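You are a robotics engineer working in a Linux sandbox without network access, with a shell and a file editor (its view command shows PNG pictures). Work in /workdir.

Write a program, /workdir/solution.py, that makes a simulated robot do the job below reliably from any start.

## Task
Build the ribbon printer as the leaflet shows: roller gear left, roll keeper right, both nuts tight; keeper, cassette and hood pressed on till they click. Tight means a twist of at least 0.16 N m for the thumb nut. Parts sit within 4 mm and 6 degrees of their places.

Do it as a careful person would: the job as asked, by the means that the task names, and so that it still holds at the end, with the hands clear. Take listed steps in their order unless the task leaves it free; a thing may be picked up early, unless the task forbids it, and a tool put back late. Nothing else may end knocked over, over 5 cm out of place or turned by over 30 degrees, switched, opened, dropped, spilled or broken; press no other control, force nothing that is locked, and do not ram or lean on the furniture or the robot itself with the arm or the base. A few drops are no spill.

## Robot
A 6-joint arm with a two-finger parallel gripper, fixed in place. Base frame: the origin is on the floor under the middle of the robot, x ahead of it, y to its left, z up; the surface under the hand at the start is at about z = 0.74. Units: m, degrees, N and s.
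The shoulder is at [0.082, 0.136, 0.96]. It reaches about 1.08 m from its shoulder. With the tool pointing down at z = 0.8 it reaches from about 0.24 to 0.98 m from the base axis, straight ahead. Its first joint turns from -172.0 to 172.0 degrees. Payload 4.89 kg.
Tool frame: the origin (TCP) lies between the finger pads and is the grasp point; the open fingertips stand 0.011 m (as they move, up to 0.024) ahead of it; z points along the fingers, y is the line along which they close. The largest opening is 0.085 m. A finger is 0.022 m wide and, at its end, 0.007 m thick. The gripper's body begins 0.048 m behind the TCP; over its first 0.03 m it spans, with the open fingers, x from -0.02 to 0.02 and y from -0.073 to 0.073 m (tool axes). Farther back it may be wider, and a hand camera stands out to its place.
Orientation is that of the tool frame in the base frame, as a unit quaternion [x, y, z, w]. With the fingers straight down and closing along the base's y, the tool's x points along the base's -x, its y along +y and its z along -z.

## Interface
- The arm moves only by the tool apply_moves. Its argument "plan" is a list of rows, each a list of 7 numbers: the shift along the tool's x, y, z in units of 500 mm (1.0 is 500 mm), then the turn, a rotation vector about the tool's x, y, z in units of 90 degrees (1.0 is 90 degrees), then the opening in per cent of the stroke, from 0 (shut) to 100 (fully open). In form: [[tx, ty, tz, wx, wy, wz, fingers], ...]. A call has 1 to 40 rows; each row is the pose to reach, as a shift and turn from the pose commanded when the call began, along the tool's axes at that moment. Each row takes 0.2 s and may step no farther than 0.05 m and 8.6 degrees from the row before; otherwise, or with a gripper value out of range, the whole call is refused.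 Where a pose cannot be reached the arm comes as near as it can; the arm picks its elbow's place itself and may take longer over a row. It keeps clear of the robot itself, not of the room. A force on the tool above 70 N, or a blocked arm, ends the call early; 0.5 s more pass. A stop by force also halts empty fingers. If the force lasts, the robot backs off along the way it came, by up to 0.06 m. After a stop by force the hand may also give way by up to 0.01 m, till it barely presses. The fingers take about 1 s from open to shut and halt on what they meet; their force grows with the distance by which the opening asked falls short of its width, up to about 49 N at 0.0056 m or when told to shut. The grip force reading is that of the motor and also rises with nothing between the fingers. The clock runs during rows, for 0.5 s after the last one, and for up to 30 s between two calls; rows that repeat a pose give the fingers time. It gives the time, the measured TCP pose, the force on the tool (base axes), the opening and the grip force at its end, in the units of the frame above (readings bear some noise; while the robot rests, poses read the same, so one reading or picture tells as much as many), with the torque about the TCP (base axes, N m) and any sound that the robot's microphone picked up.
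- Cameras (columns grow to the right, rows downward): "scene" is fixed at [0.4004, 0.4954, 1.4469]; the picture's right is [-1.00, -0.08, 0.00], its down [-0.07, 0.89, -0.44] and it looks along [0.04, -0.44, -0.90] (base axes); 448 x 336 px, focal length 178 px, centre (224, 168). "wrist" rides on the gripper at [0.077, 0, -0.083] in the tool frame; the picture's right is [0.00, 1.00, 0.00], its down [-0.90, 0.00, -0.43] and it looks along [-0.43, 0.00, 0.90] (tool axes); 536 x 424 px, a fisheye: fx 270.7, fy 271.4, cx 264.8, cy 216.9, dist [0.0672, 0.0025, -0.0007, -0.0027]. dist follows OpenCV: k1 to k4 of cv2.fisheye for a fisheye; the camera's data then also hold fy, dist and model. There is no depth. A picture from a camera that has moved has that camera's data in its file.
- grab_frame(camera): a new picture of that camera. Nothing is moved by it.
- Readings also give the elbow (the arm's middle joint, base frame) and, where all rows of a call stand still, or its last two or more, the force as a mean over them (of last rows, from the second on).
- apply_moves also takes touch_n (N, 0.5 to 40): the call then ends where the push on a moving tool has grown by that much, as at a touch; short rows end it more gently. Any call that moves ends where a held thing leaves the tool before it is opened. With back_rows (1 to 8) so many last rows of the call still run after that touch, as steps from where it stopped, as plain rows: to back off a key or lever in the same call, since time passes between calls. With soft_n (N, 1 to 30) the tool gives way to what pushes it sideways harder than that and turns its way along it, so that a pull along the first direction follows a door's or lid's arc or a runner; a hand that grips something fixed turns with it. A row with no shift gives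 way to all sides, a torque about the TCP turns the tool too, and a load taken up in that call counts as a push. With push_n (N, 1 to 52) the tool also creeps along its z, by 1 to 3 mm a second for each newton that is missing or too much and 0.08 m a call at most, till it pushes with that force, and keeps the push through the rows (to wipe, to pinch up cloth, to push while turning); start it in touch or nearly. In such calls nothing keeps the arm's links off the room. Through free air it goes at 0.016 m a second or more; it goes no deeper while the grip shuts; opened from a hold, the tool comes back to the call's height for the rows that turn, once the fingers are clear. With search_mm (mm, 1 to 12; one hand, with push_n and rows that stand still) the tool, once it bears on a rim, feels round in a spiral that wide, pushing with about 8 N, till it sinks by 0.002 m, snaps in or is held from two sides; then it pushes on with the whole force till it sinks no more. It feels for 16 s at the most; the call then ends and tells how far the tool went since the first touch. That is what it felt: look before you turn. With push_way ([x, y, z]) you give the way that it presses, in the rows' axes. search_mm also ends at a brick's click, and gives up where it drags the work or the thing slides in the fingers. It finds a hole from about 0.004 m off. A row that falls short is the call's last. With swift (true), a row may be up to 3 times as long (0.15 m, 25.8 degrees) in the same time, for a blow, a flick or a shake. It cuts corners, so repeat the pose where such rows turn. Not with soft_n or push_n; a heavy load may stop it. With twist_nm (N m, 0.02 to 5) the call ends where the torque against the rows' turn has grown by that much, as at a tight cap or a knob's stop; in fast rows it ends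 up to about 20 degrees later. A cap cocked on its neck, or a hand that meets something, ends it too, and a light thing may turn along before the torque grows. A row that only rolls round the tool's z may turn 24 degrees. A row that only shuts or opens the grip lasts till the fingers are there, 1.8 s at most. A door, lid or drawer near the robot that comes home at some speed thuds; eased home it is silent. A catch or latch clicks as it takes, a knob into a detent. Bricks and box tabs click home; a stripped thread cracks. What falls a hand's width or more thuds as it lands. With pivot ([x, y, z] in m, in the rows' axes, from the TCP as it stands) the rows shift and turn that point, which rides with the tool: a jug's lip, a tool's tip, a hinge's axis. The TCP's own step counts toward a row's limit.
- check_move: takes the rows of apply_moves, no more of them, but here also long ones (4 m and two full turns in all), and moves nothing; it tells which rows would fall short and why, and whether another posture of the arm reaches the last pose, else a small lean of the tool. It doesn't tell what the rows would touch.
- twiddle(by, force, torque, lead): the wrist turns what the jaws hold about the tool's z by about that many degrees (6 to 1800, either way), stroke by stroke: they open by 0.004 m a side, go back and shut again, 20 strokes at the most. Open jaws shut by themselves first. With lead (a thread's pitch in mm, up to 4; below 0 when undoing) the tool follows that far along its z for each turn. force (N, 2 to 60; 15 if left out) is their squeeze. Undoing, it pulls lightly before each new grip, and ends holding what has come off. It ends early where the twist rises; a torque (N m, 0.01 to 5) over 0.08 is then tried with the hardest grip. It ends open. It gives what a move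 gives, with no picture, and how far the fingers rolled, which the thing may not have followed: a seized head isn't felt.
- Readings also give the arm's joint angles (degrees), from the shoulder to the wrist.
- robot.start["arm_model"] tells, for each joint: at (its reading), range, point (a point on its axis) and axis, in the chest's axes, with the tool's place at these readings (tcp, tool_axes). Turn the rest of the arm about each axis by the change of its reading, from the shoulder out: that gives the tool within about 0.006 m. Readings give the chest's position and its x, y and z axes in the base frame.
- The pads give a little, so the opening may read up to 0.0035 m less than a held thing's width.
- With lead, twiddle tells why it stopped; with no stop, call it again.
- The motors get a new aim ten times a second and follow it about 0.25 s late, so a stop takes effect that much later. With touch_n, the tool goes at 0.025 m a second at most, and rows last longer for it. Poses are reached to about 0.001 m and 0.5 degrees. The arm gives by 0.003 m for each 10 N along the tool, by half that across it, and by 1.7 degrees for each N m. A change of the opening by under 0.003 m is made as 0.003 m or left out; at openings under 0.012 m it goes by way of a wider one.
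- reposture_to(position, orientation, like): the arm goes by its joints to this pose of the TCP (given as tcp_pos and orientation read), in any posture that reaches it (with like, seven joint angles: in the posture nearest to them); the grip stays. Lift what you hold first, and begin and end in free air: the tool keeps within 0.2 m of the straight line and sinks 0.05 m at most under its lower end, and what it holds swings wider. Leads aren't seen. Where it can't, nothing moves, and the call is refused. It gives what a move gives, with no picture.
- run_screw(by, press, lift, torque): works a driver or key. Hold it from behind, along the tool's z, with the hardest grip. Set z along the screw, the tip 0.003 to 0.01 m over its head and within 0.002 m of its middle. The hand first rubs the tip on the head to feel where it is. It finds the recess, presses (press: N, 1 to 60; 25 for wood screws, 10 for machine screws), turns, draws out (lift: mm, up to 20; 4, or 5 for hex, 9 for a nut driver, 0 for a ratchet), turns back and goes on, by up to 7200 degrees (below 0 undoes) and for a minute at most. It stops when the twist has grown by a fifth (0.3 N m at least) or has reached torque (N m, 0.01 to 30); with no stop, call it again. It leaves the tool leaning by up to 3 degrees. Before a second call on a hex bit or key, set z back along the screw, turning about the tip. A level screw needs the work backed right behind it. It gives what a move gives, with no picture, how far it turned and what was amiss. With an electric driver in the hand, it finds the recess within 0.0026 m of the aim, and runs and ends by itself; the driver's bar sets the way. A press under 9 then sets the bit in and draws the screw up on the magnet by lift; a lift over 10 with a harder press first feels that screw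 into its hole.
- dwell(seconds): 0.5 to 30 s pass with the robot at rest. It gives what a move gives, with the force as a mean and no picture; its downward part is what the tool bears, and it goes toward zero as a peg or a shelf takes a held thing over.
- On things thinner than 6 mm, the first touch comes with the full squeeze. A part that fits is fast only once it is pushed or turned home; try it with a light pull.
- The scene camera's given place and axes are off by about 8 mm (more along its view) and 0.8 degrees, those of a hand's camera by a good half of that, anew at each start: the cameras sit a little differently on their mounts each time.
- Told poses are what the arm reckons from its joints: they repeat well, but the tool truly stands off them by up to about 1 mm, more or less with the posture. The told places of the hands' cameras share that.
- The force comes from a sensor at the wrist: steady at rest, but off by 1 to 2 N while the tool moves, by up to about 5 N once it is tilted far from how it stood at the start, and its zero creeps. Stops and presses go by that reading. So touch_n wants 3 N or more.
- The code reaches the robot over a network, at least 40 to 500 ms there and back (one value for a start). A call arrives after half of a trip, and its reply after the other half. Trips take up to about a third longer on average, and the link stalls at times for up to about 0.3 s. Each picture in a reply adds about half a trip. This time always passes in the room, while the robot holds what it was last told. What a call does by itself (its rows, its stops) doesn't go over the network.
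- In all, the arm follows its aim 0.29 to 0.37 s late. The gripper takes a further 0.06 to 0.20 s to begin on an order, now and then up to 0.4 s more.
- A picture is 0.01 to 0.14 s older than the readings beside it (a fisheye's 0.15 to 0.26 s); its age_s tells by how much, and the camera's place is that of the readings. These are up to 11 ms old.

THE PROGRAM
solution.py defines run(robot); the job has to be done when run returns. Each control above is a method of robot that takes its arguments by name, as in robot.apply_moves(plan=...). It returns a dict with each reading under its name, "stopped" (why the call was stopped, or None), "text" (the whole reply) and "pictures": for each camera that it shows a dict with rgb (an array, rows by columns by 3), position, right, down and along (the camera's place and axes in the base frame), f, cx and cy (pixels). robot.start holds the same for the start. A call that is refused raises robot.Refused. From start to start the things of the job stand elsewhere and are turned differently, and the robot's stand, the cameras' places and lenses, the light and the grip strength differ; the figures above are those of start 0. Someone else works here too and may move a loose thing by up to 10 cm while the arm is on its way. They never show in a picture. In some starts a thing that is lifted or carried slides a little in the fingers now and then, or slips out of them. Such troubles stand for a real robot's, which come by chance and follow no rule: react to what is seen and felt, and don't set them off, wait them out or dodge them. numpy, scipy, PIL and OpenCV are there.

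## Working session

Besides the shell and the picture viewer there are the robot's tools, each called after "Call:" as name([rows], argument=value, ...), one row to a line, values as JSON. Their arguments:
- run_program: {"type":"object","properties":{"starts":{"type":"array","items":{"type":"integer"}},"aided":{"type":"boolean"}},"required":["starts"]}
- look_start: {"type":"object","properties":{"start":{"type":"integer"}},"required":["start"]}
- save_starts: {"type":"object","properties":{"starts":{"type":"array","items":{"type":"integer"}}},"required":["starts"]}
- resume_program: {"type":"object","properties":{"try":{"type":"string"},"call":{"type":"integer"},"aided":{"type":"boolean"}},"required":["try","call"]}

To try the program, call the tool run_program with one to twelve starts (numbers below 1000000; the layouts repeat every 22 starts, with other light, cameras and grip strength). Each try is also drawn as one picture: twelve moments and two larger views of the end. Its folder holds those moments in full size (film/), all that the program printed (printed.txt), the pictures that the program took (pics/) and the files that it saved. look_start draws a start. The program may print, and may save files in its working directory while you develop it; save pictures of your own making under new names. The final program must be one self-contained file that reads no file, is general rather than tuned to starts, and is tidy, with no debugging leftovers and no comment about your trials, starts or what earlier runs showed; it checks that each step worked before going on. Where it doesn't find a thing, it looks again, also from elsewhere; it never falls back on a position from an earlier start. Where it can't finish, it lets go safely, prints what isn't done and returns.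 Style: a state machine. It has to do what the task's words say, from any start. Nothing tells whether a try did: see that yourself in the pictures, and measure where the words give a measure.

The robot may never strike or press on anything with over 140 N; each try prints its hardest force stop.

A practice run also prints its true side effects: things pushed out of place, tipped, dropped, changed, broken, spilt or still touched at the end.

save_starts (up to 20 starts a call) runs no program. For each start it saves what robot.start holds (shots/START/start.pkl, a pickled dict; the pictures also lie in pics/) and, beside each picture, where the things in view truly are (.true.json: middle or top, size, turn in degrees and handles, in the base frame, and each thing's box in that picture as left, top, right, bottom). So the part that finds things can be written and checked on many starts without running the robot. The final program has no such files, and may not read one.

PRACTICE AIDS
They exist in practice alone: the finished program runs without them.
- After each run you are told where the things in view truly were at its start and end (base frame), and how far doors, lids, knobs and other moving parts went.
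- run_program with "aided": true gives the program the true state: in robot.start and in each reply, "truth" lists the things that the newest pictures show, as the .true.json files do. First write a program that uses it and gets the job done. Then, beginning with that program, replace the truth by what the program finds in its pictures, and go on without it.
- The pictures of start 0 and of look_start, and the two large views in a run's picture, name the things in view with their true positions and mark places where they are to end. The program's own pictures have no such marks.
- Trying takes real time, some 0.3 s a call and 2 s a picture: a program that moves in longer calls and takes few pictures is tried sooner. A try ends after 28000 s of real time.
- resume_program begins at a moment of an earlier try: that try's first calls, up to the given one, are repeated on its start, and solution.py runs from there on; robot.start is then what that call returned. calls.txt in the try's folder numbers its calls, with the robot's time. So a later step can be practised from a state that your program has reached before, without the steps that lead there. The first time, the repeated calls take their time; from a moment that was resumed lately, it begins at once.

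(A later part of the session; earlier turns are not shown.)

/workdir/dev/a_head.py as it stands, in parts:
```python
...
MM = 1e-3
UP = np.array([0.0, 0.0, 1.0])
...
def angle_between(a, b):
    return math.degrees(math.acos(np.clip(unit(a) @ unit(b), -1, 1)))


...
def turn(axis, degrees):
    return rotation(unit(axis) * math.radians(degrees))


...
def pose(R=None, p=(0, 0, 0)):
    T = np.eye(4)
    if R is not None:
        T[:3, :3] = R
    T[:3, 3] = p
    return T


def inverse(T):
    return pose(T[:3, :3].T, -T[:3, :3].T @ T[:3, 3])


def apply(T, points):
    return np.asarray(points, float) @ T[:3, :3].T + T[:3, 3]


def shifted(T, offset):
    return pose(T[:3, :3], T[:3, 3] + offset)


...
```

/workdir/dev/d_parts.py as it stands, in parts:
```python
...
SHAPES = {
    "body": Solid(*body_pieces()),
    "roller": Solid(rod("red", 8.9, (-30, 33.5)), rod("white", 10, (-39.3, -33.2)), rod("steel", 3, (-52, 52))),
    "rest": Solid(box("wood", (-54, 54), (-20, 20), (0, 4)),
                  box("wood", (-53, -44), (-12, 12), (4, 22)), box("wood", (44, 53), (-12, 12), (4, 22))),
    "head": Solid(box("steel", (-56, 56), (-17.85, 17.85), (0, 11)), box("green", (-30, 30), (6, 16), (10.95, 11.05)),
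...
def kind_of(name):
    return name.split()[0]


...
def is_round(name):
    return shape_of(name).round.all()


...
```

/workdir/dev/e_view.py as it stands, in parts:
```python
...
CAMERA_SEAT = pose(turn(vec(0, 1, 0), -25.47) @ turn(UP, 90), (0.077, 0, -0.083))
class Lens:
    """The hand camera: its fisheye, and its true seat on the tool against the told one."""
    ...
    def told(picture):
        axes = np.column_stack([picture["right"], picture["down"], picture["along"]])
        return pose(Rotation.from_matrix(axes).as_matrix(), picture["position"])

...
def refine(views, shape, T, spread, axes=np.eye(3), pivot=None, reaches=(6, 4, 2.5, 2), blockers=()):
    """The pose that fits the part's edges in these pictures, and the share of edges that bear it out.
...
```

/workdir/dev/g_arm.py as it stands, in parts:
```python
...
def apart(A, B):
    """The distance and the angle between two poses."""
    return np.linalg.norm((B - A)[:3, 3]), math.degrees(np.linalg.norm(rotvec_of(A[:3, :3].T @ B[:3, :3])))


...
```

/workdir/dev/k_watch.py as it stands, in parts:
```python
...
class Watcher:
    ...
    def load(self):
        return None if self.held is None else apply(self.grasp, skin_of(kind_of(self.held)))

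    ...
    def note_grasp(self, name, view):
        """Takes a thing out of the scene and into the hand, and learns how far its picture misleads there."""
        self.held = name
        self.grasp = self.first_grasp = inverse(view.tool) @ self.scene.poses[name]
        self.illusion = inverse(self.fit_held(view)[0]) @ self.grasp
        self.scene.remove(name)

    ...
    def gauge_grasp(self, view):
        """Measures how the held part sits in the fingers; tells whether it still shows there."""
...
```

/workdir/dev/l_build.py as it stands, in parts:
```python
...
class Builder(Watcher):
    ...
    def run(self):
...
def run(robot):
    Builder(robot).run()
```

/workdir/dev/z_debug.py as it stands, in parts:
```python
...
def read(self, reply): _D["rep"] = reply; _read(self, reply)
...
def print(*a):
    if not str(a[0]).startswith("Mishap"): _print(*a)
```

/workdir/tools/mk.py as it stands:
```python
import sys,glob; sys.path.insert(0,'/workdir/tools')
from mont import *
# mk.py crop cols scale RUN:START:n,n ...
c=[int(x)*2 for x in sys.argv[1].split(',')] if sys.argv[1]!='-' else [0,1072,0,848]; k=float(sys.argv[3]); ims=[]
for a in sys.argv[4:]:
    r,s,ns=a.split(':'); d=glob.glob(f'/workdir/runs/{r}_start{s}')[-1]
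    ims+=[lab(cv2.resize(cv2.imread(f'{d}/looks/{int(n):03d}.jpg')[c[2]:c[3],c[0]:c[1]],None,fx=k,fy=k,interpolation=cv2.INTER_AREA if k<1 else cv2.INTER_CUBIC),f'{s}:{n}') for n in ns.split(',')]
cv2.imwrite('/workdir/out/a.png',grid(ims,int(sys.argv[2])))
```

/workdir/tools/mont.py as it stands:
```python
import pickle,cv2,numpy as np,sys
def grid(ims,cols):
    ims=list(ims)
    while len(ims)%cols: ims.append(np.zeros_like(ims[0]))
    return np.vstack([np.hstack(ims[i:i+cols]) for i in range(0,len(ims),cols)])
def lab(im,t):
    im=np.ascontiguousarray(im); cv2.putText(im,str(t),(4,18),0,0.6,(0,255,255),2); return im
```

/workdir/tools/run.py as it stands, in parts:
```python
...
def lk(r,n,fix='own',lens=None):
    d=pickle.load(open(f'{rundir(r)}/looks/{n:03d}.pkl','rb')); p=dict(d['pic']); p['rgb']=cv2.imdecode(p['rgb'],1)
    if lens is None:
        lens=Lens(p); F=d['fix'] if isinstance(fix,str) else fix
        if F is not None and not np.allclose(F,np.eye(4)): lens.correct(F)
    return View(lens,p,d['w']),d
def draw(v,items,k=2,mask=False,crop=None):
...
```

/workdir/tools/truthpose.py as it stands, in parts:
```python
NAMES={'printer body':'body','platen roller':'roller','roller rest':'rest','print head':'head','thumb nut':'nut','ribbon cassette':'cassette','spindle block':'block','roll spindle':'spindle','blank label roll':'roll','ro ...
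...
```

```bash
cd /workdir && grep -n "" runs/020_start160/log.txt | sed -n '/plan hood/,$p' | cut -d: -f2- | cut -c1-200 | sed -n '76,230p' | grep -v "^   [0-9]*s apply [0-9]*  d"; python tools/mk.py - 3 0.5 020:160:78,84,85,94,99,101,107,109,110
```

```text
   look 86
   look 87
     fit hood 0.20 [1.33 0.43 -0.02][0.0 0.0 0.6]
   look 88
   look 89
   look 90
     NOTE ex 90 False flat 0.04 free 0.00
   look 91
   look 92
   look 93
     NOTE ex 93 True up[0.01 0.00 1.00] z71 flat 0.33 free 0.00
     NOTE found 93
     cost 0.9 lean 1/0 fit up1.0 open 38 final True
     cpu 10
reach hood
   look 94
     fit hood 0.28 [-0.50 -0.85 0.01][-0.0 -0.0 -1.2]
take hood
   907s apply 9 {'touch_n': 6} d [0.9 -0.9 -33.2] z108.8 F [-0.2 -0.1 2.6] M [-0.02 0.05 0.00] w38.0/0   
   look 95
     fit hood 0.25 [-2.56 0.50 0.03][0.0 0.0 0.1]
   look 96
     grasp True [2.29 -0.05 -0.55] [0.3 -1.3 -0.0]
carry hood
align hood
   look 97
     grasp True [-1.80 -0.35 -1.05] [0.2 2.9 -1.0]
     fit body 0.72 [-0.22 0.05 0.00][0.0 0.0 0.0]
   look 98
     grasp True [-0.29 0.28 0.49] [0.1 -0.6 0.2]
     fit body 0.70 [0.22 -0.30 0.00][0.0 0.0 0.1]
   look 99
     grasp True [-0.53 0.04 0.02] [-0.3 -2.6 1.1]
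     fit body 0.71 [-0.34 0.08 0.00][0.0 0.0 -0.1]
   look 100
     grasp True [0.28 0.02 0.23] [-0.1 0.8 0.0]
     fit body 0.74 [-0.06 -0.08 0.00][0.0 0.0 -0.0]
insert hood
   924s apply 14 {'touch_n': 5} d [-0.4 -1.3 -20.1] z122.2 F [0.3 0.0 -1.0] M [0.01 0.04 0.00] w14.0/41 stopped in row 11: TOUCH  
   931s apply 4 {'push_n': 10, 'search_mm': 3, 'push_way': '[-0.01 -0.00 1.00]'} d [3.7 -3.8 -13.6] z108.6 F [0.5 0.2 0.6] M [0.00 0.03 0.00] w14.0/41 stopped in row 4: it sank and bears again, or is 
   932s apply 1 {'touch_n': 5} d [0.0 -0.1 0.0] z108.6 F [0.8 -0.7 0.8] M [0.08 0.09 0.01] w14.0/41 stopped in row 1: TOUCH  
     above seat 1.0
press hood
   935s apply 10 {'push_n': 48, 'push_way': '[-0.10 -0.02 1.00]'} d [0.4 0.1 -0.2] z108.4 F [-7.5 -6.9 47.2] M [-0.23 0.42 -0.03] w14.0/41   
   936s apply 5 {'push_n': 2, 'push_way': '[-0.10 -0.02 1.00]'} d [0.2 0.4 0.3] z108.7 F [0.4 -0.4 2.9] M [0.09 0.05 0.03] w14.0/41   
     above seat 1.1
release hood
press_on hood
   944s apply 12 {'touch_n': 6} d [-0.2 -0.7 -25.7] z108.6 F [0.5 0.5 0.2] M [-0.02 0.06 0.00] w22.0/0 stopped in row 12: TOUCH  
   947s apply 10 {'push_n': 52, 'push_way': '[0.00 -0.01 1.00]'} d [0.1 -0.1 -0.8] z107.8 F [-6.8 -6.4 52.5] M [0.03 0.72 0.06] w21.6/12   
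   949s apply 5 {'push_n': 2, 'push_way': '[-0.01 -0.01 1.00]'} d [-0.1 0.2 0.8] z108.6 F [0.0 0.2 3.6] M [0.00 0.02 0.02] w19.6/2   
     NOTE !! 100 the hood didn't click
recover hood
plan hood
     cost 1.3 lean 5/0 fit up1.0 open 38 final True
reach hood
   look 101
     fit hood 0.28 [-0.28 1.85 -0.05][-0.1 0.0 1.2]
take hood
   960s apply 9 {'touch_n': 6} d [-0.9 1.2 -35.1] z106.5 F [0.2 1.0 0.5] M [-0.14 0.03 0.03] w38.0/0   
   look 102
     fit hood 0.29 [0.31 -0.03 0.03][0.2 -0.0 -2.5]
   look 103
     grasp True [4.61 -0.51 -2.05] [0.4 -3.5 0.4]
carry hood
align hood
   look 104
     grasp True [-0.86 0.26 0.46] [-0.3 0.3 -0.6]
     fit body 0.56 [-0.03 0.49 0.00][0.0 0.0 -0.0]
   look 105
     grasp True [3.73 0.38 1.35] [-0.4 1.6 -0.5]
     fit body 0.51 [-0.09 -0.10 0.00][0.0 0.0 0.4]
   look 106
     grasp True [3.00 0.01 0.27] [0.1 -0.2 -0.1]
     fit body 0.52 [-0.11 -0.18 0.00][0.0 0.0 0.1]
   look 107
     grasp True [1.12 0.00 0.10] [0.0 0.0 -0.0]
     fit body 0.47 [-0.03 0.01 0.00][0.0 0.0 -0.1]
     cpu 4
insert hood
   980s apply 14 {'touch_n': 5} d [-0.2 1.4 -18.5] z122.0 F [-0.6 0.3 0.9] M [0.01 -0.01 0.01] w14.0/34 stopped in row 10: TOUCH  
   985s apply 4 {'push_n': 10, 'search_mm': 3, 'push_way': '[-0.02 0.01 1.00]'} d [1.4 -1.5 -11.3] z110.7 F [0.0 -0.1 0.4] M [-0.01 -0.05 -0.01] w14.0/35 stopped in row 4: it sank and bears again, or 
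   986s apply 4 {'touch_n': 5} d [0.0 -0.2 0.0] z110.7 F [0.3 0.1 0.8] M [0.01 -0.03 0.01] w14.0/34 stopped in row 3: TOUCH  
     above seat 7.2
press hood
   989s apply 10 {'push_n': 48, 'push_way': '[-0.14 0.01 0.99]'} d [0.3 -0.4 -1.8] z108.9 F [-8.7 -7.0 48.1] M [-0.21 0.27 0.01] w14.0/34   
   991s apply 5 {'push_n': 2, 'push_way': '[-0.14 -0.00 0.99]'} d [0.4 0.3 0.1] z109.0 F [0.3 0.1 0.1] M [-0.03 -0.05 -0.01] w14.0/35   
     NOTE !! 107 the hood didn't go home
recover hood
   look 108
     grasp True [-3.83 -0.02 -3.23] [-0.5 2.2 -0.3]
carry hood
align hood
   look 109
     grasp True [-1.34 0.06 0.25] [0.0 0.6 -0.3]
     fit body 0.76 [0.23 0.03 0.00][0.0 0.0 -0.2]
   look 110
     grasp True [-0.02 0.01 0.06] [0.1 -0.1 0.1]
     fit body 0.67 [-0.12 -0.01 0.00][0.0 0.0 0.1]
insert hood
   1002s apply 14 {'touch_n': 5} d [-0.1 -0.3 -19.3] z118.8 F [0.5 0.6 -0.3] M [-0.03 0.09 0.00] w14.0/34 stopped in row 11: TOUCH  
   1007s apply 4 {'push_n': 10, 'search_mm': 3, 'push_way': '[0.02 0.02 1.00]'} d [-1.1 0.6 -13.7] z105.1 F [-0.6 0.2 1.6] M [0.03 -0.04 0.02] w14.0/34 stopped in row 4: it sank and bears again, or is
   1008s apply 2 {'touch_n': 5} d [-0.3 0.1 -0.2] z104.9 F [-0.2 0.0 1.1] M [0.07 0.00 0.00] w14.0/35 stopped in row 2: TOUCH  
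     above seat 2.0
press hood
   1011s apply 10 {'push_n': 48, 'push_way': '[-0.01 0.02 1.00]'} d [-1.1 -0.1 -1.9] z103.0 F [-12.4 -10.4 47.2] M [-0.20 0.24 -0.04] w14.0/35  ['snap'] 
   1013s apply 5 {'push_n': 2, 'push_way': '[-0.01 0.01 1.00]'} d [0.1 0.0 0.0] z103.0 F [-5.1 -3.3 1.4] M [0.16 -0.20 -0.03] w14.0/34   
     above seat 0.1
release hood
verify hood
   look 111
     fit body 0.49 [-0.10 0.10 0.00][0.0 0.0 0.2]
     fit hood 0.45 [-1.34 -0.19 -0.19][-0.2 -0.8 -0.1]
     TRUTH hood [-0 50 70] yaw -180 tilt 0
tick_off hood
plan 
finish 
```

View /workdir/out/a.png

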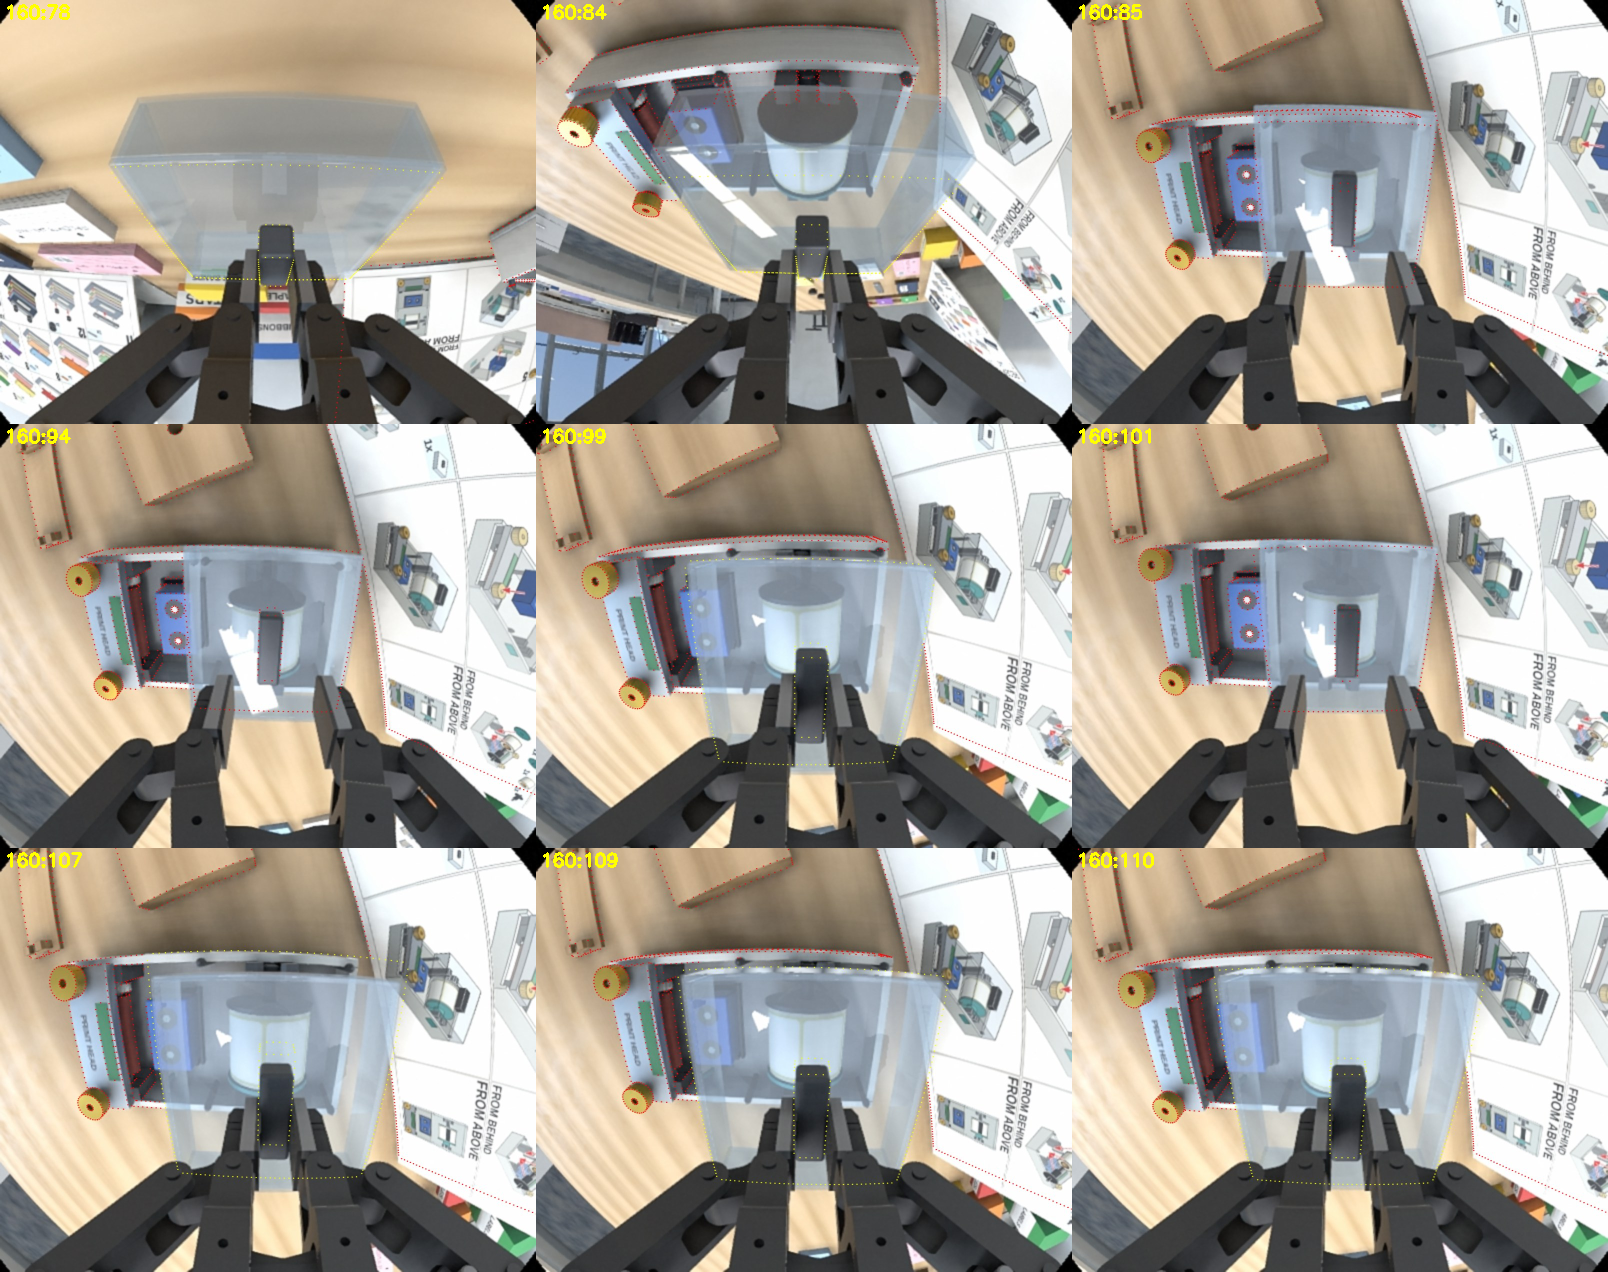

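```bash
cd /workdir && cat tools/truthpose.py; ls runs | tr '\n' ' '; cat > /tmp/t.py <<'EOF'
exec(open('/workdir/tools/run.py').read())
v,d=lk('020_start160',84)
print([t for t in d['truth'] if 'hood' in t['name']])
ims=[draw(lk('020_start160',n)[0],[],3,crop=(60,70,500,330)) for n in (84,99)]
cv2.imwrite('/workdir/out/a.png',grid(ims,1))
EOF
python /tmp/t.py
```

```text
NAMES={'printer body':'body','platen roller':'roller','roller rest':'rest','print head':'head','thumb nut':'nut','ribbon cassette':'cassette','spindle block':'block','roll spindle':'spindle','blank label roll':'roll','roll keeper':'keeper','roll hood':'hood'}
ZX_=np.array([[0,0,1],[1,0,0],[0,1,0.]])
def truth_pose(t):
    n=NAMES.get(t['name']); c=np.array(t['centre'])
    if n is None: return None,None
    if n=='roller': return n,pose(turn(UP,t['yaw'])@ZX_,c)
    if n=='spindle' and t['tilt']>5: return n,None
    return n,flat_pose(c-UP*t['size'][2]/2,t['yaw'])
002_start1 004_start13 005_start1 006_start1 007_start22 009_start0 010_start13 010_start14 010_start15 010_start18 010_start2 010_start3 010_start5 010_start7 010_start8 010_start9 011_start9 012_start9 013_start9 014_start9 015_start1 015_start10 015_start11 015_start17 015_start4 015_start6 016_start18 016_start2 017_start110 017_start113 017_start115 017_start117 017_start118 017_start122 017_start123 017_start124 017_start125 017_start126 017_start129 017_start130 018_start136 018_start141 018_start149 019_start136 020_start155 020_start156 020_start158 020_start160 020_start161 020_start164 020_start165 020_start170 020_start171 020_start173 020_start174 020_start175 [{'name': 'roll hood', 'centre': [0.58, 0.679, 0.846], 'size': [0.12, 0.109, 0.049], 'yaw': 158.0, 'tilt': 2, 'foot_top_z': [0.819, 0.873]}]Traceback (most recent call last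):
  File "/tmp/t.py", line 5, in <module>
    cv2.imwrite('/workdir/out/a.png',grid(ims,1))
    ~~~~~~~~~~~^^^^^^^^^^^^^^^^^^^^^^^^^^^^^^^^^^
cv2.error: OpenCV(4.12.0) /io/opencv/modules/imgcodecs/src/loadsave.cpp:1146: error: (-215:Assertion failed) !_img.empty() in function 'imwrite'
```

View /workdir/out/a.png

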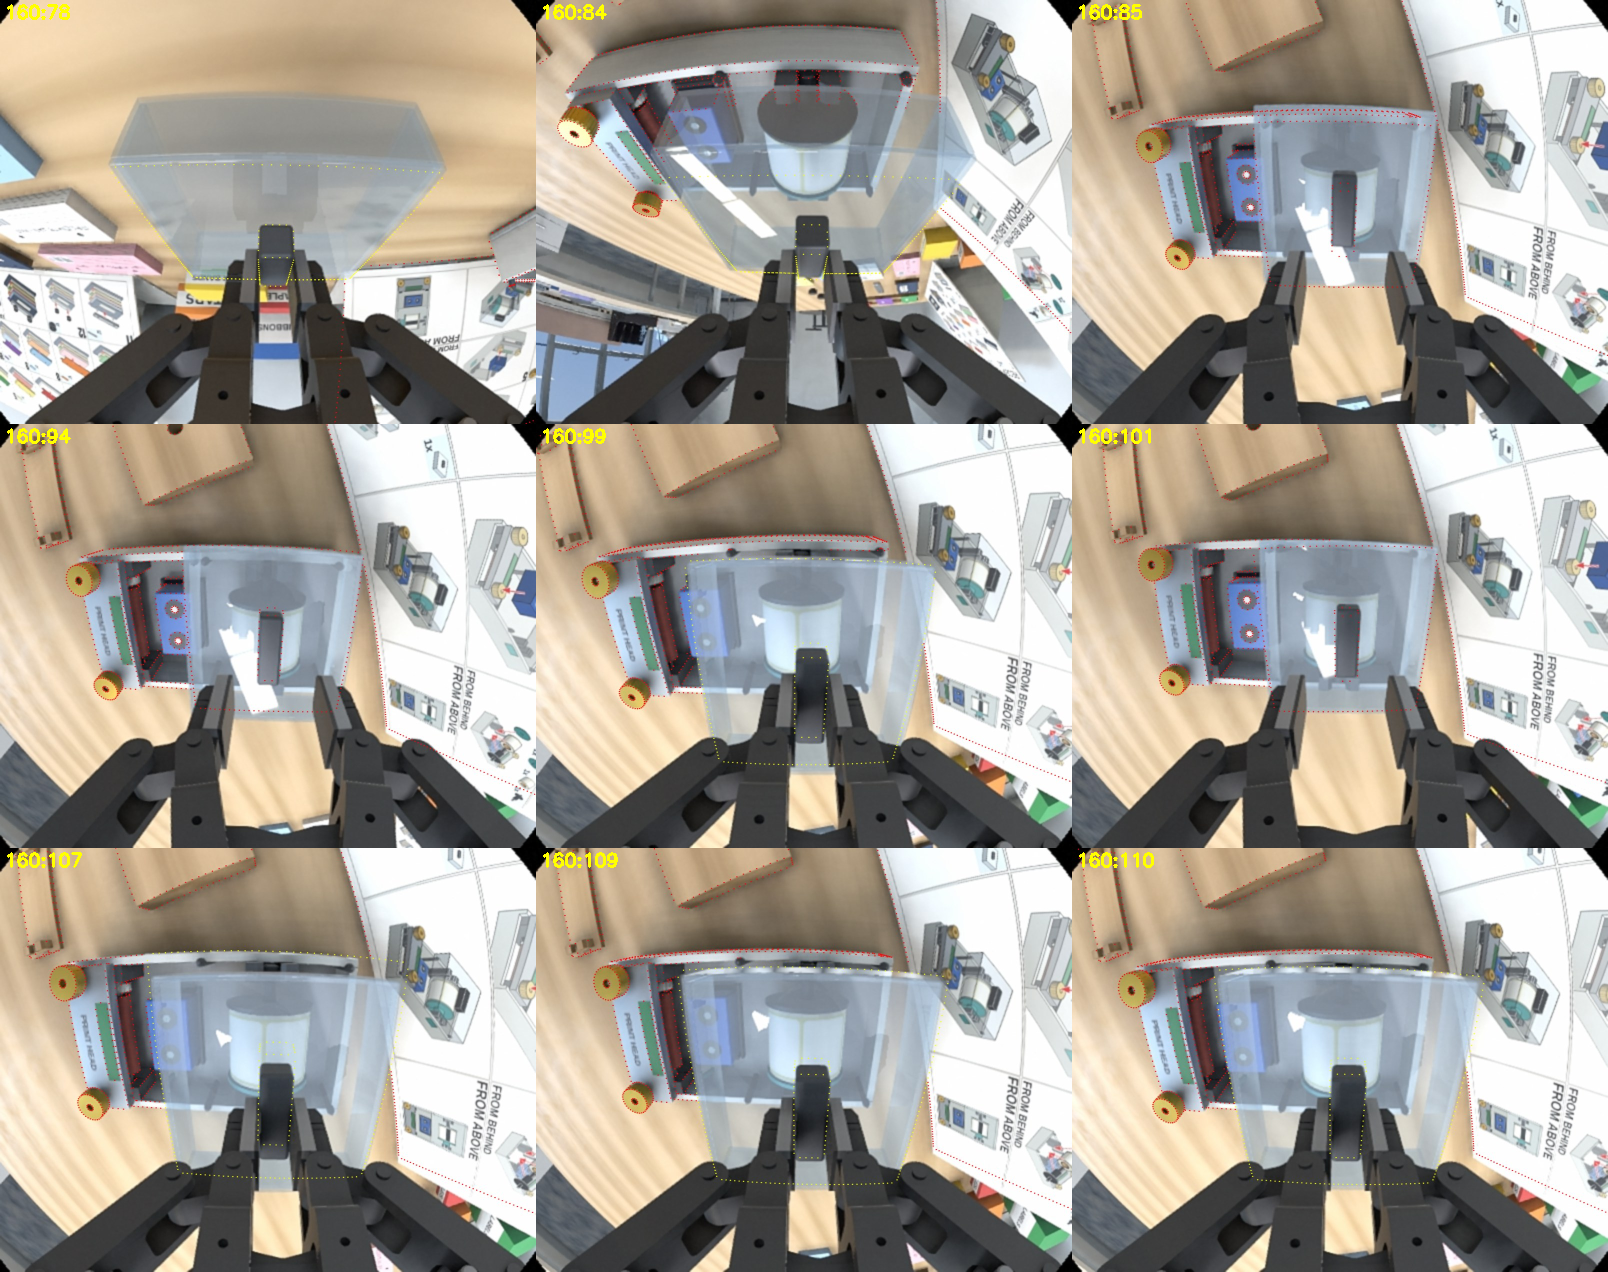

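```bash
cd /workdir && cat > /tmp/t.py <<'EOF'
exec(open('/workdir/tools/run.py').read())
ims=[draw(lk('020_start160',n)[0],[],2,crop=(80,480,50,360)) for n in (79,84,99,94)]
cv2.imwrite('/workdir/out/a.png',grid(ims,2))
EOF
python /tmp/t.py
```

```text
(no output)
```

View /workdir/out/a.png

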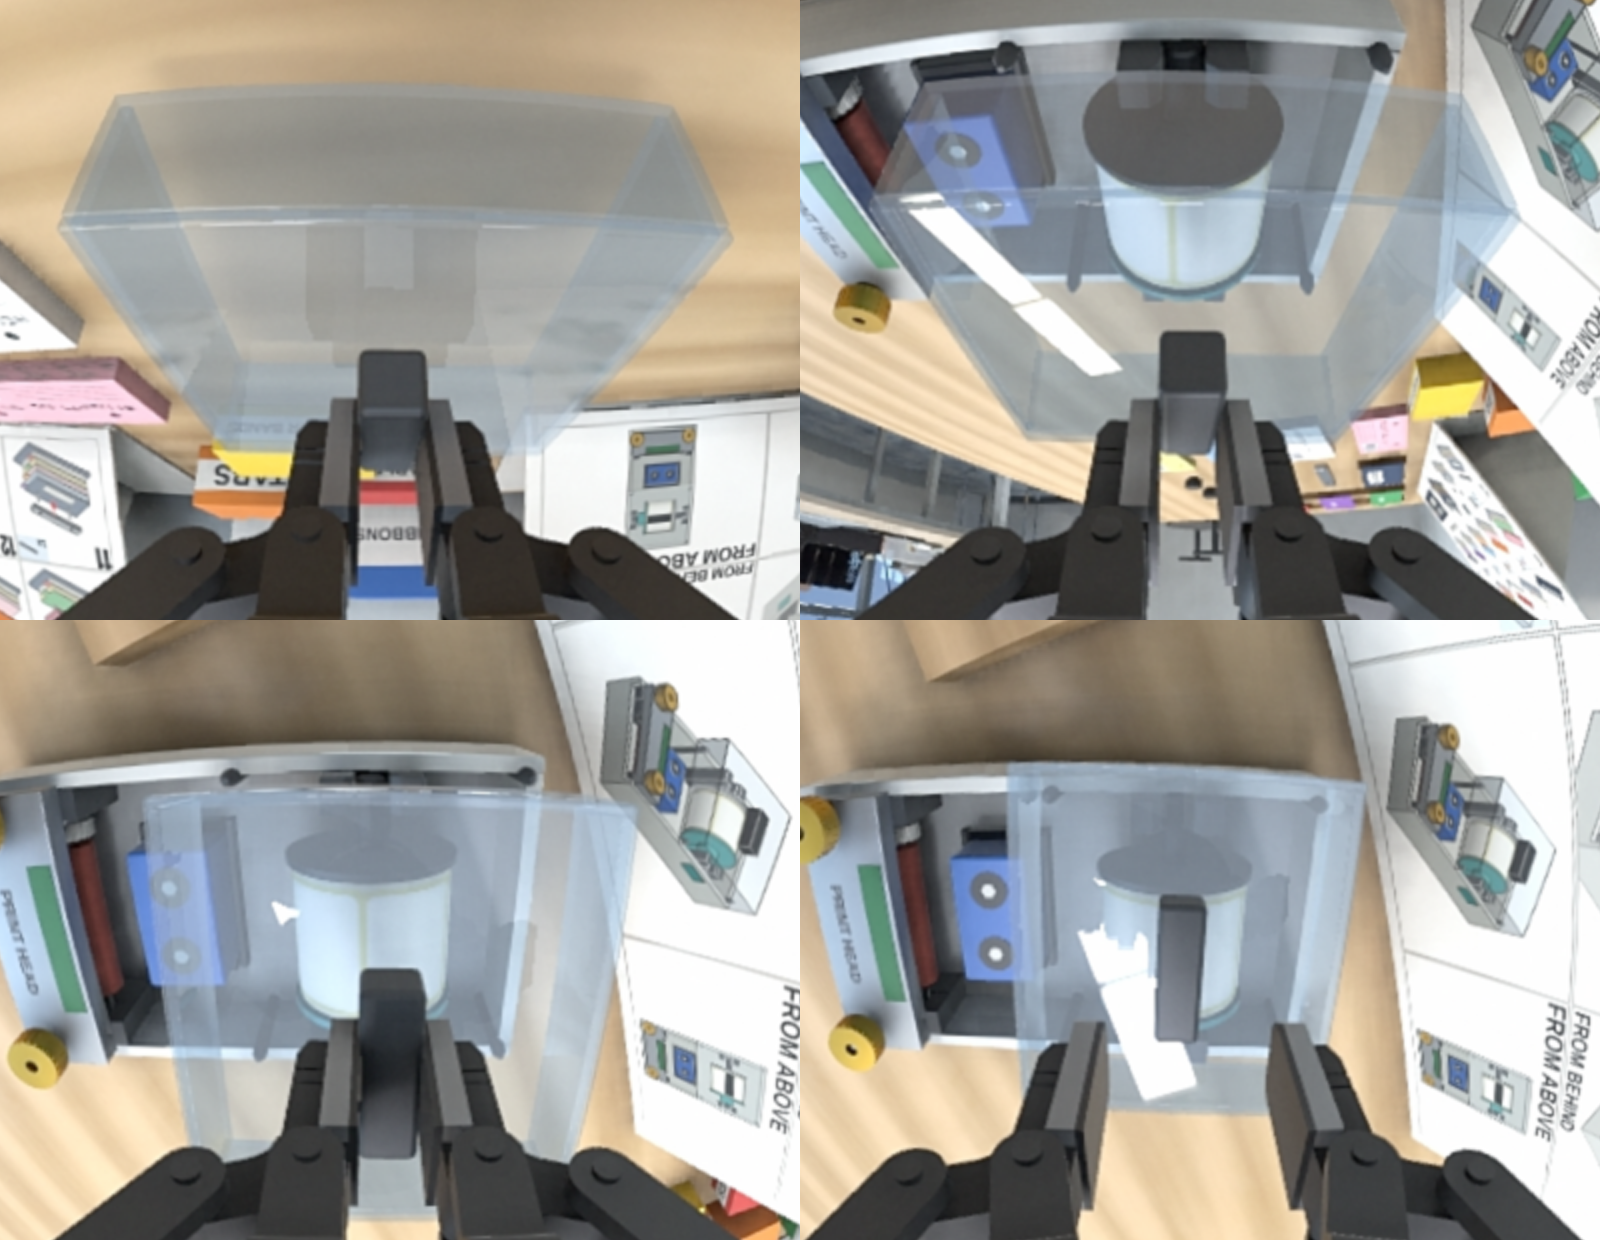

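```bash
cd /workdir && cat > tools/held.py <<'EOF'
# sequences of looks with a held part and its true middle
exec(open('/workdir/tools/run.py').read())
import os
INV={v:k for k,v in NAMES.items()}
def sequences():
    out=[]
    for dn in sorted(_g.glob('/workdir/runs/0[12][0-9]_*')):
        r=dn.split('/')[-1]
        if int(r[:3])<15: continue
        cache=dn+'/held.pkl'
        if os.path.exists(cache): out+=pickle.load(open(cache,'rb')); continue
        mine=[]; cur=None; n=0; prev=None
        while os.path.exists(f'{dn}/looks/{n+1:03d}.pkl'):
            n+=1; d=pickle.load(open(f'{dn}/looks/{n:03d}.pkl','rb'))
            tool=Lens.told(d['pic'])@inverse(CAMERA_SEAT); row=dict(n=n,tool=tool,grasp=d['grasp'],truth=d['truth'],w=d['w'])
            if d['held']:
                if cur is None or cur['name']!=d['held']: cur=dict(run=r,name=d['held'],rows=[prev]); mine.append(cur)
                cur['rows'].append(row)
            else: cur=None
            prev=row
        for s in mine:
            k=kind_of(s['name']); sh=SHAPES[k]
            for row in s['rows']:
                guess=apply(row['tool']@s['rows'][1]['grasp'],sh.centre)
                c=[t for t in row.pop('truth') if t['name']==INV['spindle' if k=='reel' else k]]
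                t=min(c,key=lambda t:np.linalg.norm(t['centre']-guess),default=None)
                row['true']=None if t is None or np.linalg.norm(t['centre']-guess)>0.04 else apply(inverse(row['tool']),t['centre']); row['tilt']=t and t['tilt']
        pickle.dump(mine,open(cache,'wb')); out+=mine
    return out
EOF
cat > /tmp/t.py <<'EOF'
exec(open('/workdir/tools/held.py').read())
S=sequences(); print(len(S))
for s in S:
    R=[r for r in s['rows'] if r['true'] is not None]
    for a,b in zip(R,R[1:]):
        D=(b['true']-a['true'])*1000
        if np.linalg.norm(D)>2.6:
            dn=lambda r: r['tool'][:3,:3].T@-UP
            print(s['run'],s['name'],a['n'],b['n'],'slide',np.round(D,1),'down',np.round(dn(a),2),np.round(dn(b),2),'tilt',a['tilt'],b['tilt'],f"w {a['w']*1000:.1f} {b['w']*1000:.1f}")
EOF
python /tmp/t.py
```

```text
315
015_start1 head 24 25 slide [ 1.7  2.  -0.6] down [ 0. -0.  1.] [ 0. -0.  1.] tilt 0 0 w 36.1 36.1
016_start18 roller 14 15 slide [-2.3  1.8  0.3] down [ 0. -0.  1.] [-0.01  0.26  0.97] tilt 10 5 w 17.5 17.5
016_start2 head 32 33 slide [-0.5  1.8  4.8] down [-0.01 -0.    1.  ] [-0.01  0.    1.  ] tilt 0 0 w 36.0 36.0
017_start113 spindle 14 15 slide [-8.9 -0.   7.8] down [-0.76  0.01  0.65] [-0.76  0.01  0.65] tilt 107 109 w 24.1 24.1
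017_start113 head 27 28 slide [-1.5  1.7  4.1] down [-0. -0.  1.] [ 0.   -0.01  1.  ] tilt 0 0 w 36.0 36.0
017_start113 roll 48 49 slide [-0.4 -0.6 15.1] down [-0. -0.  1.] [-0. -0.  1.] tilt 0 0 w 53.1 52.8
017_start117 roller 19 20 slide [-1.5  1.7  2.3] down [ 0.   -0.01  1.  ] [ 0.02 -0.    1.  ] tilt 8 9 w 17.7 17.7
017_start117 head 25 26 slide [ 2.4 -2.6  3.5] down [ 0.01 -0.    1.  ] [ 0.01 -0.    1.  ] tilt 0 1 w 36.0 36.0
017_start117 cassette 49 50 slide [-0.1 -3.8  0.1] down [ 0.   -0.01  1.  ] [ 0.   -0.01  1.  ] tilt 0 0 w 56.1 56.1
017_start117 reel 74 75 slide [-1.  -0.6  2.9] down [-0.71 -0.    0.71] [0.71 0.   0.71] tilt 0 90 w 54.0 54.0
017_start118 nut 1 36 37 slide [-3.  -2.  -0.4] down [ 0.2  -0.01  0.98] [ 0.2  -0.01  0.98] tilt 0 0 w 21.3 21.3
017_start118 cassette 48 49 slide [ 3.4  1.  -0. ] down [0. 0. 1.] [0. 0. 1.] tilt 0 1 w 56.0 56.0
017_start123 roller 21 22 slide [ 0.   3.6 -0.7] down [0. 0. 1.] [-0.    0.01  1.  ] tilt 10 10 w 17.5 17.5
017_start124 roller 18 19 slide [-2.6  0.5  0.4] down [-0. -0.  1.] [ 0. -0.  1.] tilt 9 9 w 17.6 17.6
017_start124 reel 59 60 slide [-2.   2.5  0.7] down [-0.86  0.    0.5 ] [0.5  0.   0.86] tilt 0 90 w 54.0 54.0
017_start126 spindle 16 17 slide [0.3 0.1 3. ] down [-0.75  0.    0.66] [0.85 0.   0.53] tilt 107 1 w 23.9 23.9
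017_start129 head 27 28 slide [-1.7 -2.1  0.3] down [-0.  0.  1.] [-0.01  0.01  1.  ] tilt 0 0 w 36.1 36.1
017_start129 reel 66 67 slide [ 2.8 -0.6 -0.6] down [ 0.71 -0.    0.71] [-0.71 -0.    0.71] tilt 0 90 w 52.1 52.1
017_start130 reel 63 64 slide [ 0.9 -0.7  2.4] down [0.86 0.   0.5 ] [-0.48 -0.    0.88] tilt 0 89 w 52.5 52.5
020_start160 reel 73 74 slide [ 1.  -1.4  2.7] down [ 0.87 -0.01  0.5 ] [-0.48  0.    0.88] tilt 0 88 w 54.0 54.0
020_start160 hood 79 80 slide [ 3.7 -0.9  2.8] down [0.58 0.   0.81] [0.58 0.   0.82] tilt 0 0 w 14.0 14.0
020_start160 hood 107 108 slide [ 1.4 -0.1 -2.2] down [-0.03  0.01  1.  ] [-0.14  0.01  0.99] tilt 3 7 w 14.0 14.0
020_start161 cassette 66 67 slide [1.7 2.1 0.2] down [ 0.   -0.01  1.  ] [-0.01 -0.    1.  ] tilt 0 1 w 55.9 55.9
020_start165 nut 2 42 43 slide [ 3.8  1.5 -0.1] down [0.21 0.   0.98] [0.22 0.   0.98] tilt 0 0 w 21.2 21.2
020_start165 cassette 50 51 slide [ 3.5 -1.7  0.2] down [-0. -0.  1.] [ 0. -0.  1.] tilt 0 0 w 56.1 56.1
020_start165 hood 77 78 slide [-3.7  1.2  0.2] down [0. 0. 1.] [-0.  0.  1.] tilt 0 0 w 14.1 14.1
020_start170 spindle 13 14 slide [ 2.4 -0.6  7.3] down [-0.01 -0.01  1.  ] [-0.  0.  1.] tilt 107 84 w 24.0 24.0
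020_start170 spindle 22 23 slide [ 1.7 -1.   5.9] down [-0.76 -0.01  0.65] [0.85 0.01 0.53] tilt 107 4 w 24.0 24.0
020_start173 head 35 36 slide [-3.8  0.9  0. ] down [0.01 0.   1.  ] [0.01 0.   1.  ] tilt 0 0 w 36.0 36.0
020_start173 reel 84 85 slide [-0.1 -1.6  2.9] down [ 0.71 -0.01  0.71] [-0.71  0.01  0.71] tilt 0 90 w 52.4 52.4
020_start174 reel 65 66 slide [-0.6  0.2  2.6] down [ 0.87 -0.01  0.5 ] [-0.5   0.    0.87] tilt 0 90 w 52.4 52.4
```

```bash
cd /workdir && cat > tools/track.py <<'EOF'
# synthetic slides: python tools/track.py kind[,kind] [every]
exec(open('/workdir/tools/held.py').read())
if len(sys.argv)>3: exec(open(sys.argv[3]).read())
kinds=sys.argv[1].split(','); every=int(sys.argv[2])
class W(Watcher):
    def __init__(s): s.scene=type('S',(),dict(poses={},remove=lambda a,b:0))()
res=collections.defaultdict(list); t0=time.time(); cnt=0
for k in kinds:
  for s in [s for s in sequences() if kind_of(s['name'])==k and len(s['rows'])>=3 and int(s['run'][:3])>=17][::every]:
    R=s['rows']; name=s['name']; sh=SHAPES[k]
    if R[0]['true'] is None or R[-1]['true'] is None or np.linalg.norm(R[0]['true']-R[-1]['true'])>0.0042: continue
    if s['run']=='020_start160' and k=='hood': continue
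    v0,_=lk(s['run'],R[0]['n']); G=R[1]['grasp']; w=W(); w.scene.poses={name:v0.tool@G}; w.note_grasp(name,v0)
    v,_=lk(s['run'],R[2]['n'],lens=v0.lens); state=dict(vars(w))
    T,_=refine([v],sh,v.tool@G,(1,1,.7,.7,1,.7),v.tool[:3,:3],apply(v.tool,(0,0,.015)),(4,3,2,2)); ref=inverse(v.tool)@T@w.illusion
    down=v.tool[:3,:3].T@-UP
    for slide,piv in ((0,0),(3,0),(5,0),(8,2),(12,-3),(15,0),(6,12)):
        if slide>10 and k in('hood','nut','keeper','head','roller'): slide=slide*0.65
        if piv>5 and k in('nut','keeper','roll','cassette'): piv=5
        vars(w).update(state); P=pose(None,(0,0,.015)); w.grasp=w.first_grasp=shifted(P@pose(turn((0,1,0),piv))@inverse(P)@G,-down*slide*MM)
        ok=w.gauge_grasp(v); cnt+=1
        e=np.linalg.norm(apply(w.grasp,sh.centre)-apply(ref,sh.centre))*1000; a=angle_between(w.grasp[:3,2],ref[:3,2]) if is_round(name) else apart(w.grasp,ref)[1]
        res[k,round(slide),piv].append((e,a,ok,s['run'][4:].replace('start','')+':'+str(R[2]['n'])))
for key,L in res.items():
    bad=[f'{n}({e:.0f},{a:.0f}{"" if ok else "!"})' for e,a,ok,n in L if e>2 or a>3 or not ok]
    print(key,len(L),f'median {np.median([l[0] for l in L]):.1f}mm {np.median([l[1] for l in L]):.1f}deg bad {len(bad)}',*bad[:6])
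print('s per gauge',(time.time()-t0)/cnt)
EOF
(python tools/track.py hood,nut,keeper,head 1 > /tmp/a.txt &  python tools/track.py spindle,roller,cassette,roll,reel 1 > /tmp/b.txt; wait); cat /tmp/a.txt /tmp/b.txt
```

```text
('hood', 0, 0) 19 median 0.0mm 0.0deg bad 1 117:82(6,1)
('hood', 3, 0) 19 median 0.2mm 0.1deg bad 2 122:68(5,1) 161:95(2,1)
('hood', 5, 0) 19 median 0.1mm 0.1deg bad 5 113:72(4,3) 117:82(8,6) 122:68(2,4) 123:71(14,1) 161:95(2,1)
('hood', 8, 2) 19 median 0.1mm 0.2deg bad 5 113:72(4,3) 117:82(8,6) 122:68(15,6!) 123:71(11,8!) 161:95(2,1)
('hood', 8, -3) 19 median 0.0mm 0.2deg bad 5 113:72(4,3) 117:82(6,1) 122:68(7,7) 123:71(10,8) 161:95(2,1)
('hood', 10, 0) 19 median 0.0mm 0.1deg bad 5 113:72(4,3) 117:82(8,6) 122:68(15,3!) 123:71(15,9!) 161:95(2,1)
('hood', 6, 12) 19 median 2.4mm 3.1deg bad 10 110:76(8,4) 113:72(4,3) 117:82(5,12!) 122:68(2,11!) 123:71(6,9) 130:70(6,4)
('nut', 0, 0) 46 median 0.0mm 0.0deg bad 0
('nut', 3, 0) 46 median 1.8mm 0.4deg bad 5 161:35(2,0) 161:49(2,0) 173:42(2,0) 173:56(2,1) 175:39(2,0)
('nut', 5, 0) 46 median 0.2mm 0.2deg bad 6 118:43(9,7) 129:34(3,0) 129:41(3,0) 155:36(3,0) 164:34(3,0) 171:33(4,0)
('nut', 8, 2) 46 median 0.4mm 0.5deg bad 22 110:39(19,20) 110:45(20,19) 117:34(18,26) 118:37(9,2) 122:33(19,19) 122:40(17,20)
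('nut', 8, -3) 46 median 0.2mm 0.2deg bad 11 110:39(20,20) 118:37(10,3) 118:43(3,2) 125:35(18,21) 126:34(19,21) 130:32(19,21)
('nut', 10, 0) 46 median 17.8mm 20.6deg bad 41 110:39(19,20) 110:45(20,19) 113:34(19,20) 113:40(19,20) 117:34(17,21) 117:39(14,23)
('nut', 6, 5) 46 median 0.2mm 0.2deg bad 4 110:39(20,20) 118:43(15,15) 122:40(18,27) 160:33(18,23)
('keeper', 0, 0) 22 median 0.0mm 0.0deg bad 0
('keeper', 3, 0) 22 median 0.6mm 0.2deg bad 0
('keeper', 5, 0) 22 median 0.5mm 0.2deg bad 0
('keeper', 8, 2) 22 median 0.0mm 0.1deg bad 0
('keeper', 8, -3) 22 median 0.0mm 0.1deg bad 0
('keeper', 10, 0) 22 median 0.0mm 0.1deg bad 0
('keeper', 6, 5) 22 median 0.0mm 0.1deg bad 0
('head', 0, 0) 23 median 0.0mm 0.0deg bad 1 118:27(2,10)
('head', 3, 0) 23 median 0.5mm 0.3deg bad 1 118:27(2,10)
('head', 5, 0) 23 median 1.0mm 0.5deg bad 2 118:27(2,10) 136:60(2,2)
('head', 8, 2) 23 median 0.1mm 0.2deg bad 2 118:27(10,7!) 156:32(3,3)
('head', 8, -3) 23 median 0.1mm 0.2deg bad 3 118:27(8,5!) 124:25(4,5) 156:32(2,1)
('head', 10, 0) 23 median 0.1mm 0.2deg bad 4 118:27(10,7!) 124:25(7,3) 136:60(9,0) 156:32(2,1)
('head', 6, 12) 23 median 0.1mm 0.3deg bad 6 110:32(2,1) 118:27(10,9!) 129:28(2,2) 156:32(2,1) 173:36(3,1) 175:33(3,1)
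s per gauge 0.11947326938827317
('spindle', 0, 0) 25 median 0.0mm 0.0deg bad 0
('spindle', 3, 0) 25 median 1.1mm 0.5deg bad 2 123:16(3,1) 136:28(2,2)
('spindle', 5, 0) 25 median 0.4mm 0.2deg bad 6 117:15(3,0) 122:14(2,5) 123:16(3,1) 136:28(2,2) 155:15(2,1) 173:21(2,1)
('spindle', 8, 2) 25 median 0.2mm 0.2deg bad 7 115:13(2,4) 118:14(4,5) 122:14(2,5) 123:16(7,7) 126:17(2,4) 136:28(2,2)
('spindle', 12, -3) 25 median 0.3mm 0.1deg bad 8 110:20(12,3!) 115:13(11,3!) 118:14(14,15!) 122:14(2,5) 123:16(11,3!) 126:17(11,3!)
('spindle', 15, 0) 25 median 0.3mm 0.2deg bad 8 110:20(15,1!) 115:13(14,0!) 118:14(14,0!) 122:14(2,5) 123:16(14,0!) 126:17(15,0!)
('spindle', 6, 12) 25 median 0.2mm 0.2deg bad 8 115:13(2,4) 118:14(2,8) 122:14(2,5) 123:16(2,10) 126:13(1,8) 126:17(10,14)
('roller', 0, 0) 24 median 0.0mm 0.0deg bad 0
('roller', 3, 0) 24 median 1.1mm 0.6deg bad 0
('roller', 5, 0) 24 median 0.1mm 0.1deg bad 0
('roller', 8, 2) 24 median 0.1mm 0.1deg bad 0
('roller', 8, -3) 24 median 0.1mm 0.1deg bad 0
('roller', 10, 0) 24 median 0.1mm 0.1deg bad 0
('roller', 6, 12) 24 median 2.6mm 1.3deg bad 12 122:19(10,1) 125:21(3,1) 126:23(3,1) 129:23(6,10) 130:20(8,2) 136:46(7,3)
('cassette', 0, 0) 25 median 0.0mm 0.0deg bad 1 125:48(5,8)
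('cassette', 3, 0) 25 median 0.9mm 0.6deg bad 1 125:48(5,9)
('cassette', 5, 0) 25 median 1.0mm 1.1deg bad 3 123:46(2,1) 125:48(4,5) 174:45(3,1)
('cassette', 8, 2) 25 median 2.2mm 7.1deg bad 15 115:53(3,7) 117:46(6,16) 118:49(3,15) 122:45(2,15) 123:46(5,16) 124:42(3,14)
('cassette', 12, -3) 25 median 12.7mm 5.4deg bad 24 110:52(19,5!) 113:45(31,0) 115:53(14,22!) 117:46(12,2!) 117:50(30,0) 118:49(32,1)
('cassette', 15, 0) 25 median 16.1mm 1.6deg bad 25 110:52(23,25!) 113:45(31,0) 115:53(16,2!) 115:57(15,0!) 117:46(16,5!) 117:50(30,0)
('cassette', 6, 5) 25 median 1.5mm 1.8deg bad 10 117:46(1,5) 122:45(2,15) 123:46(3,2) 124:42(3,14) 125:48(7,5!) 125:53(2,6)
('roll', 0, 0) 21 median 0.0mm 0.0deg bad 0
('roll', 3, 0) 21 median 1.2mm 2.6deg bad 2 123:52(3,1) 129:54(3,1)
('roll', 5, 0) 21 median 1.1mm 2.6deg bad 3 123:52(4,1) 129:54(3,3) 130:51(6,4)
('roll', 8, 2) 21 median 1.2mm 2.6deg bad 6 124:48(2,3) 129:54(3,3) 130:51(6,4) 155:54(5,4) 160:54(5,4) 175:62(5,4)
('roll', 12, -3) 21 median 12.4mm 2.2deg bad 21 110:58(13,2!) 115:63(4,2) 117:61(5,4) 118:55(6,4) 122:51(12,1!) 123:52(3,2)
('roll', 15, 0) 21 median 15.5mm 1.7deg bad 21 110:58(15,2!) 115:63(16,1!) 117:61(14,1!) 118:55(15,8!) 122:51(16,2) 123:52(15,0!)
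('roll', 6, 5) 21 median 1.0mm 2.4deg bad 2 123:52(2,2) 129:54(3,3)
('reel', 0, 0) 19 median 0.0mm 0.0deg bad 0
('reel', 3, 0) 19 median 0.2mm 0.1deg bad 0
('reel', 5, 0) 19 median 0.1mm 0.1deg bad 0
('reel', 8, 2) 19 median 0.2mm 0.2deg bad 3 123:64(8,1!) 124:60(3,7!) 155:68(6,8)
('reel', 12, -3) 19 median 1.1mm 0.3deg bad 9 110:69(6,2) 115:73(18,3) 122:62(8,3!) 123:64(8,0!) 124:60(6,15!) 130:64(16,6)
('reel', 15, 0) 19 median 11.0mm 0.5deg bad 13 110:69(17,1) 113:65(4,3!) 115:73(16,1) 122:62(11,3) 123:64(15,0!) 124:60(16,0!)
('reel', 6, 12) 19 median 0.2mm 0.2deg bad 5 123:64(18,11!) 124:60(13,31!) 155:68(7,10) 161:88(7,12!) 165:71(2,5)
s per gauge 0.11882542488270235
```

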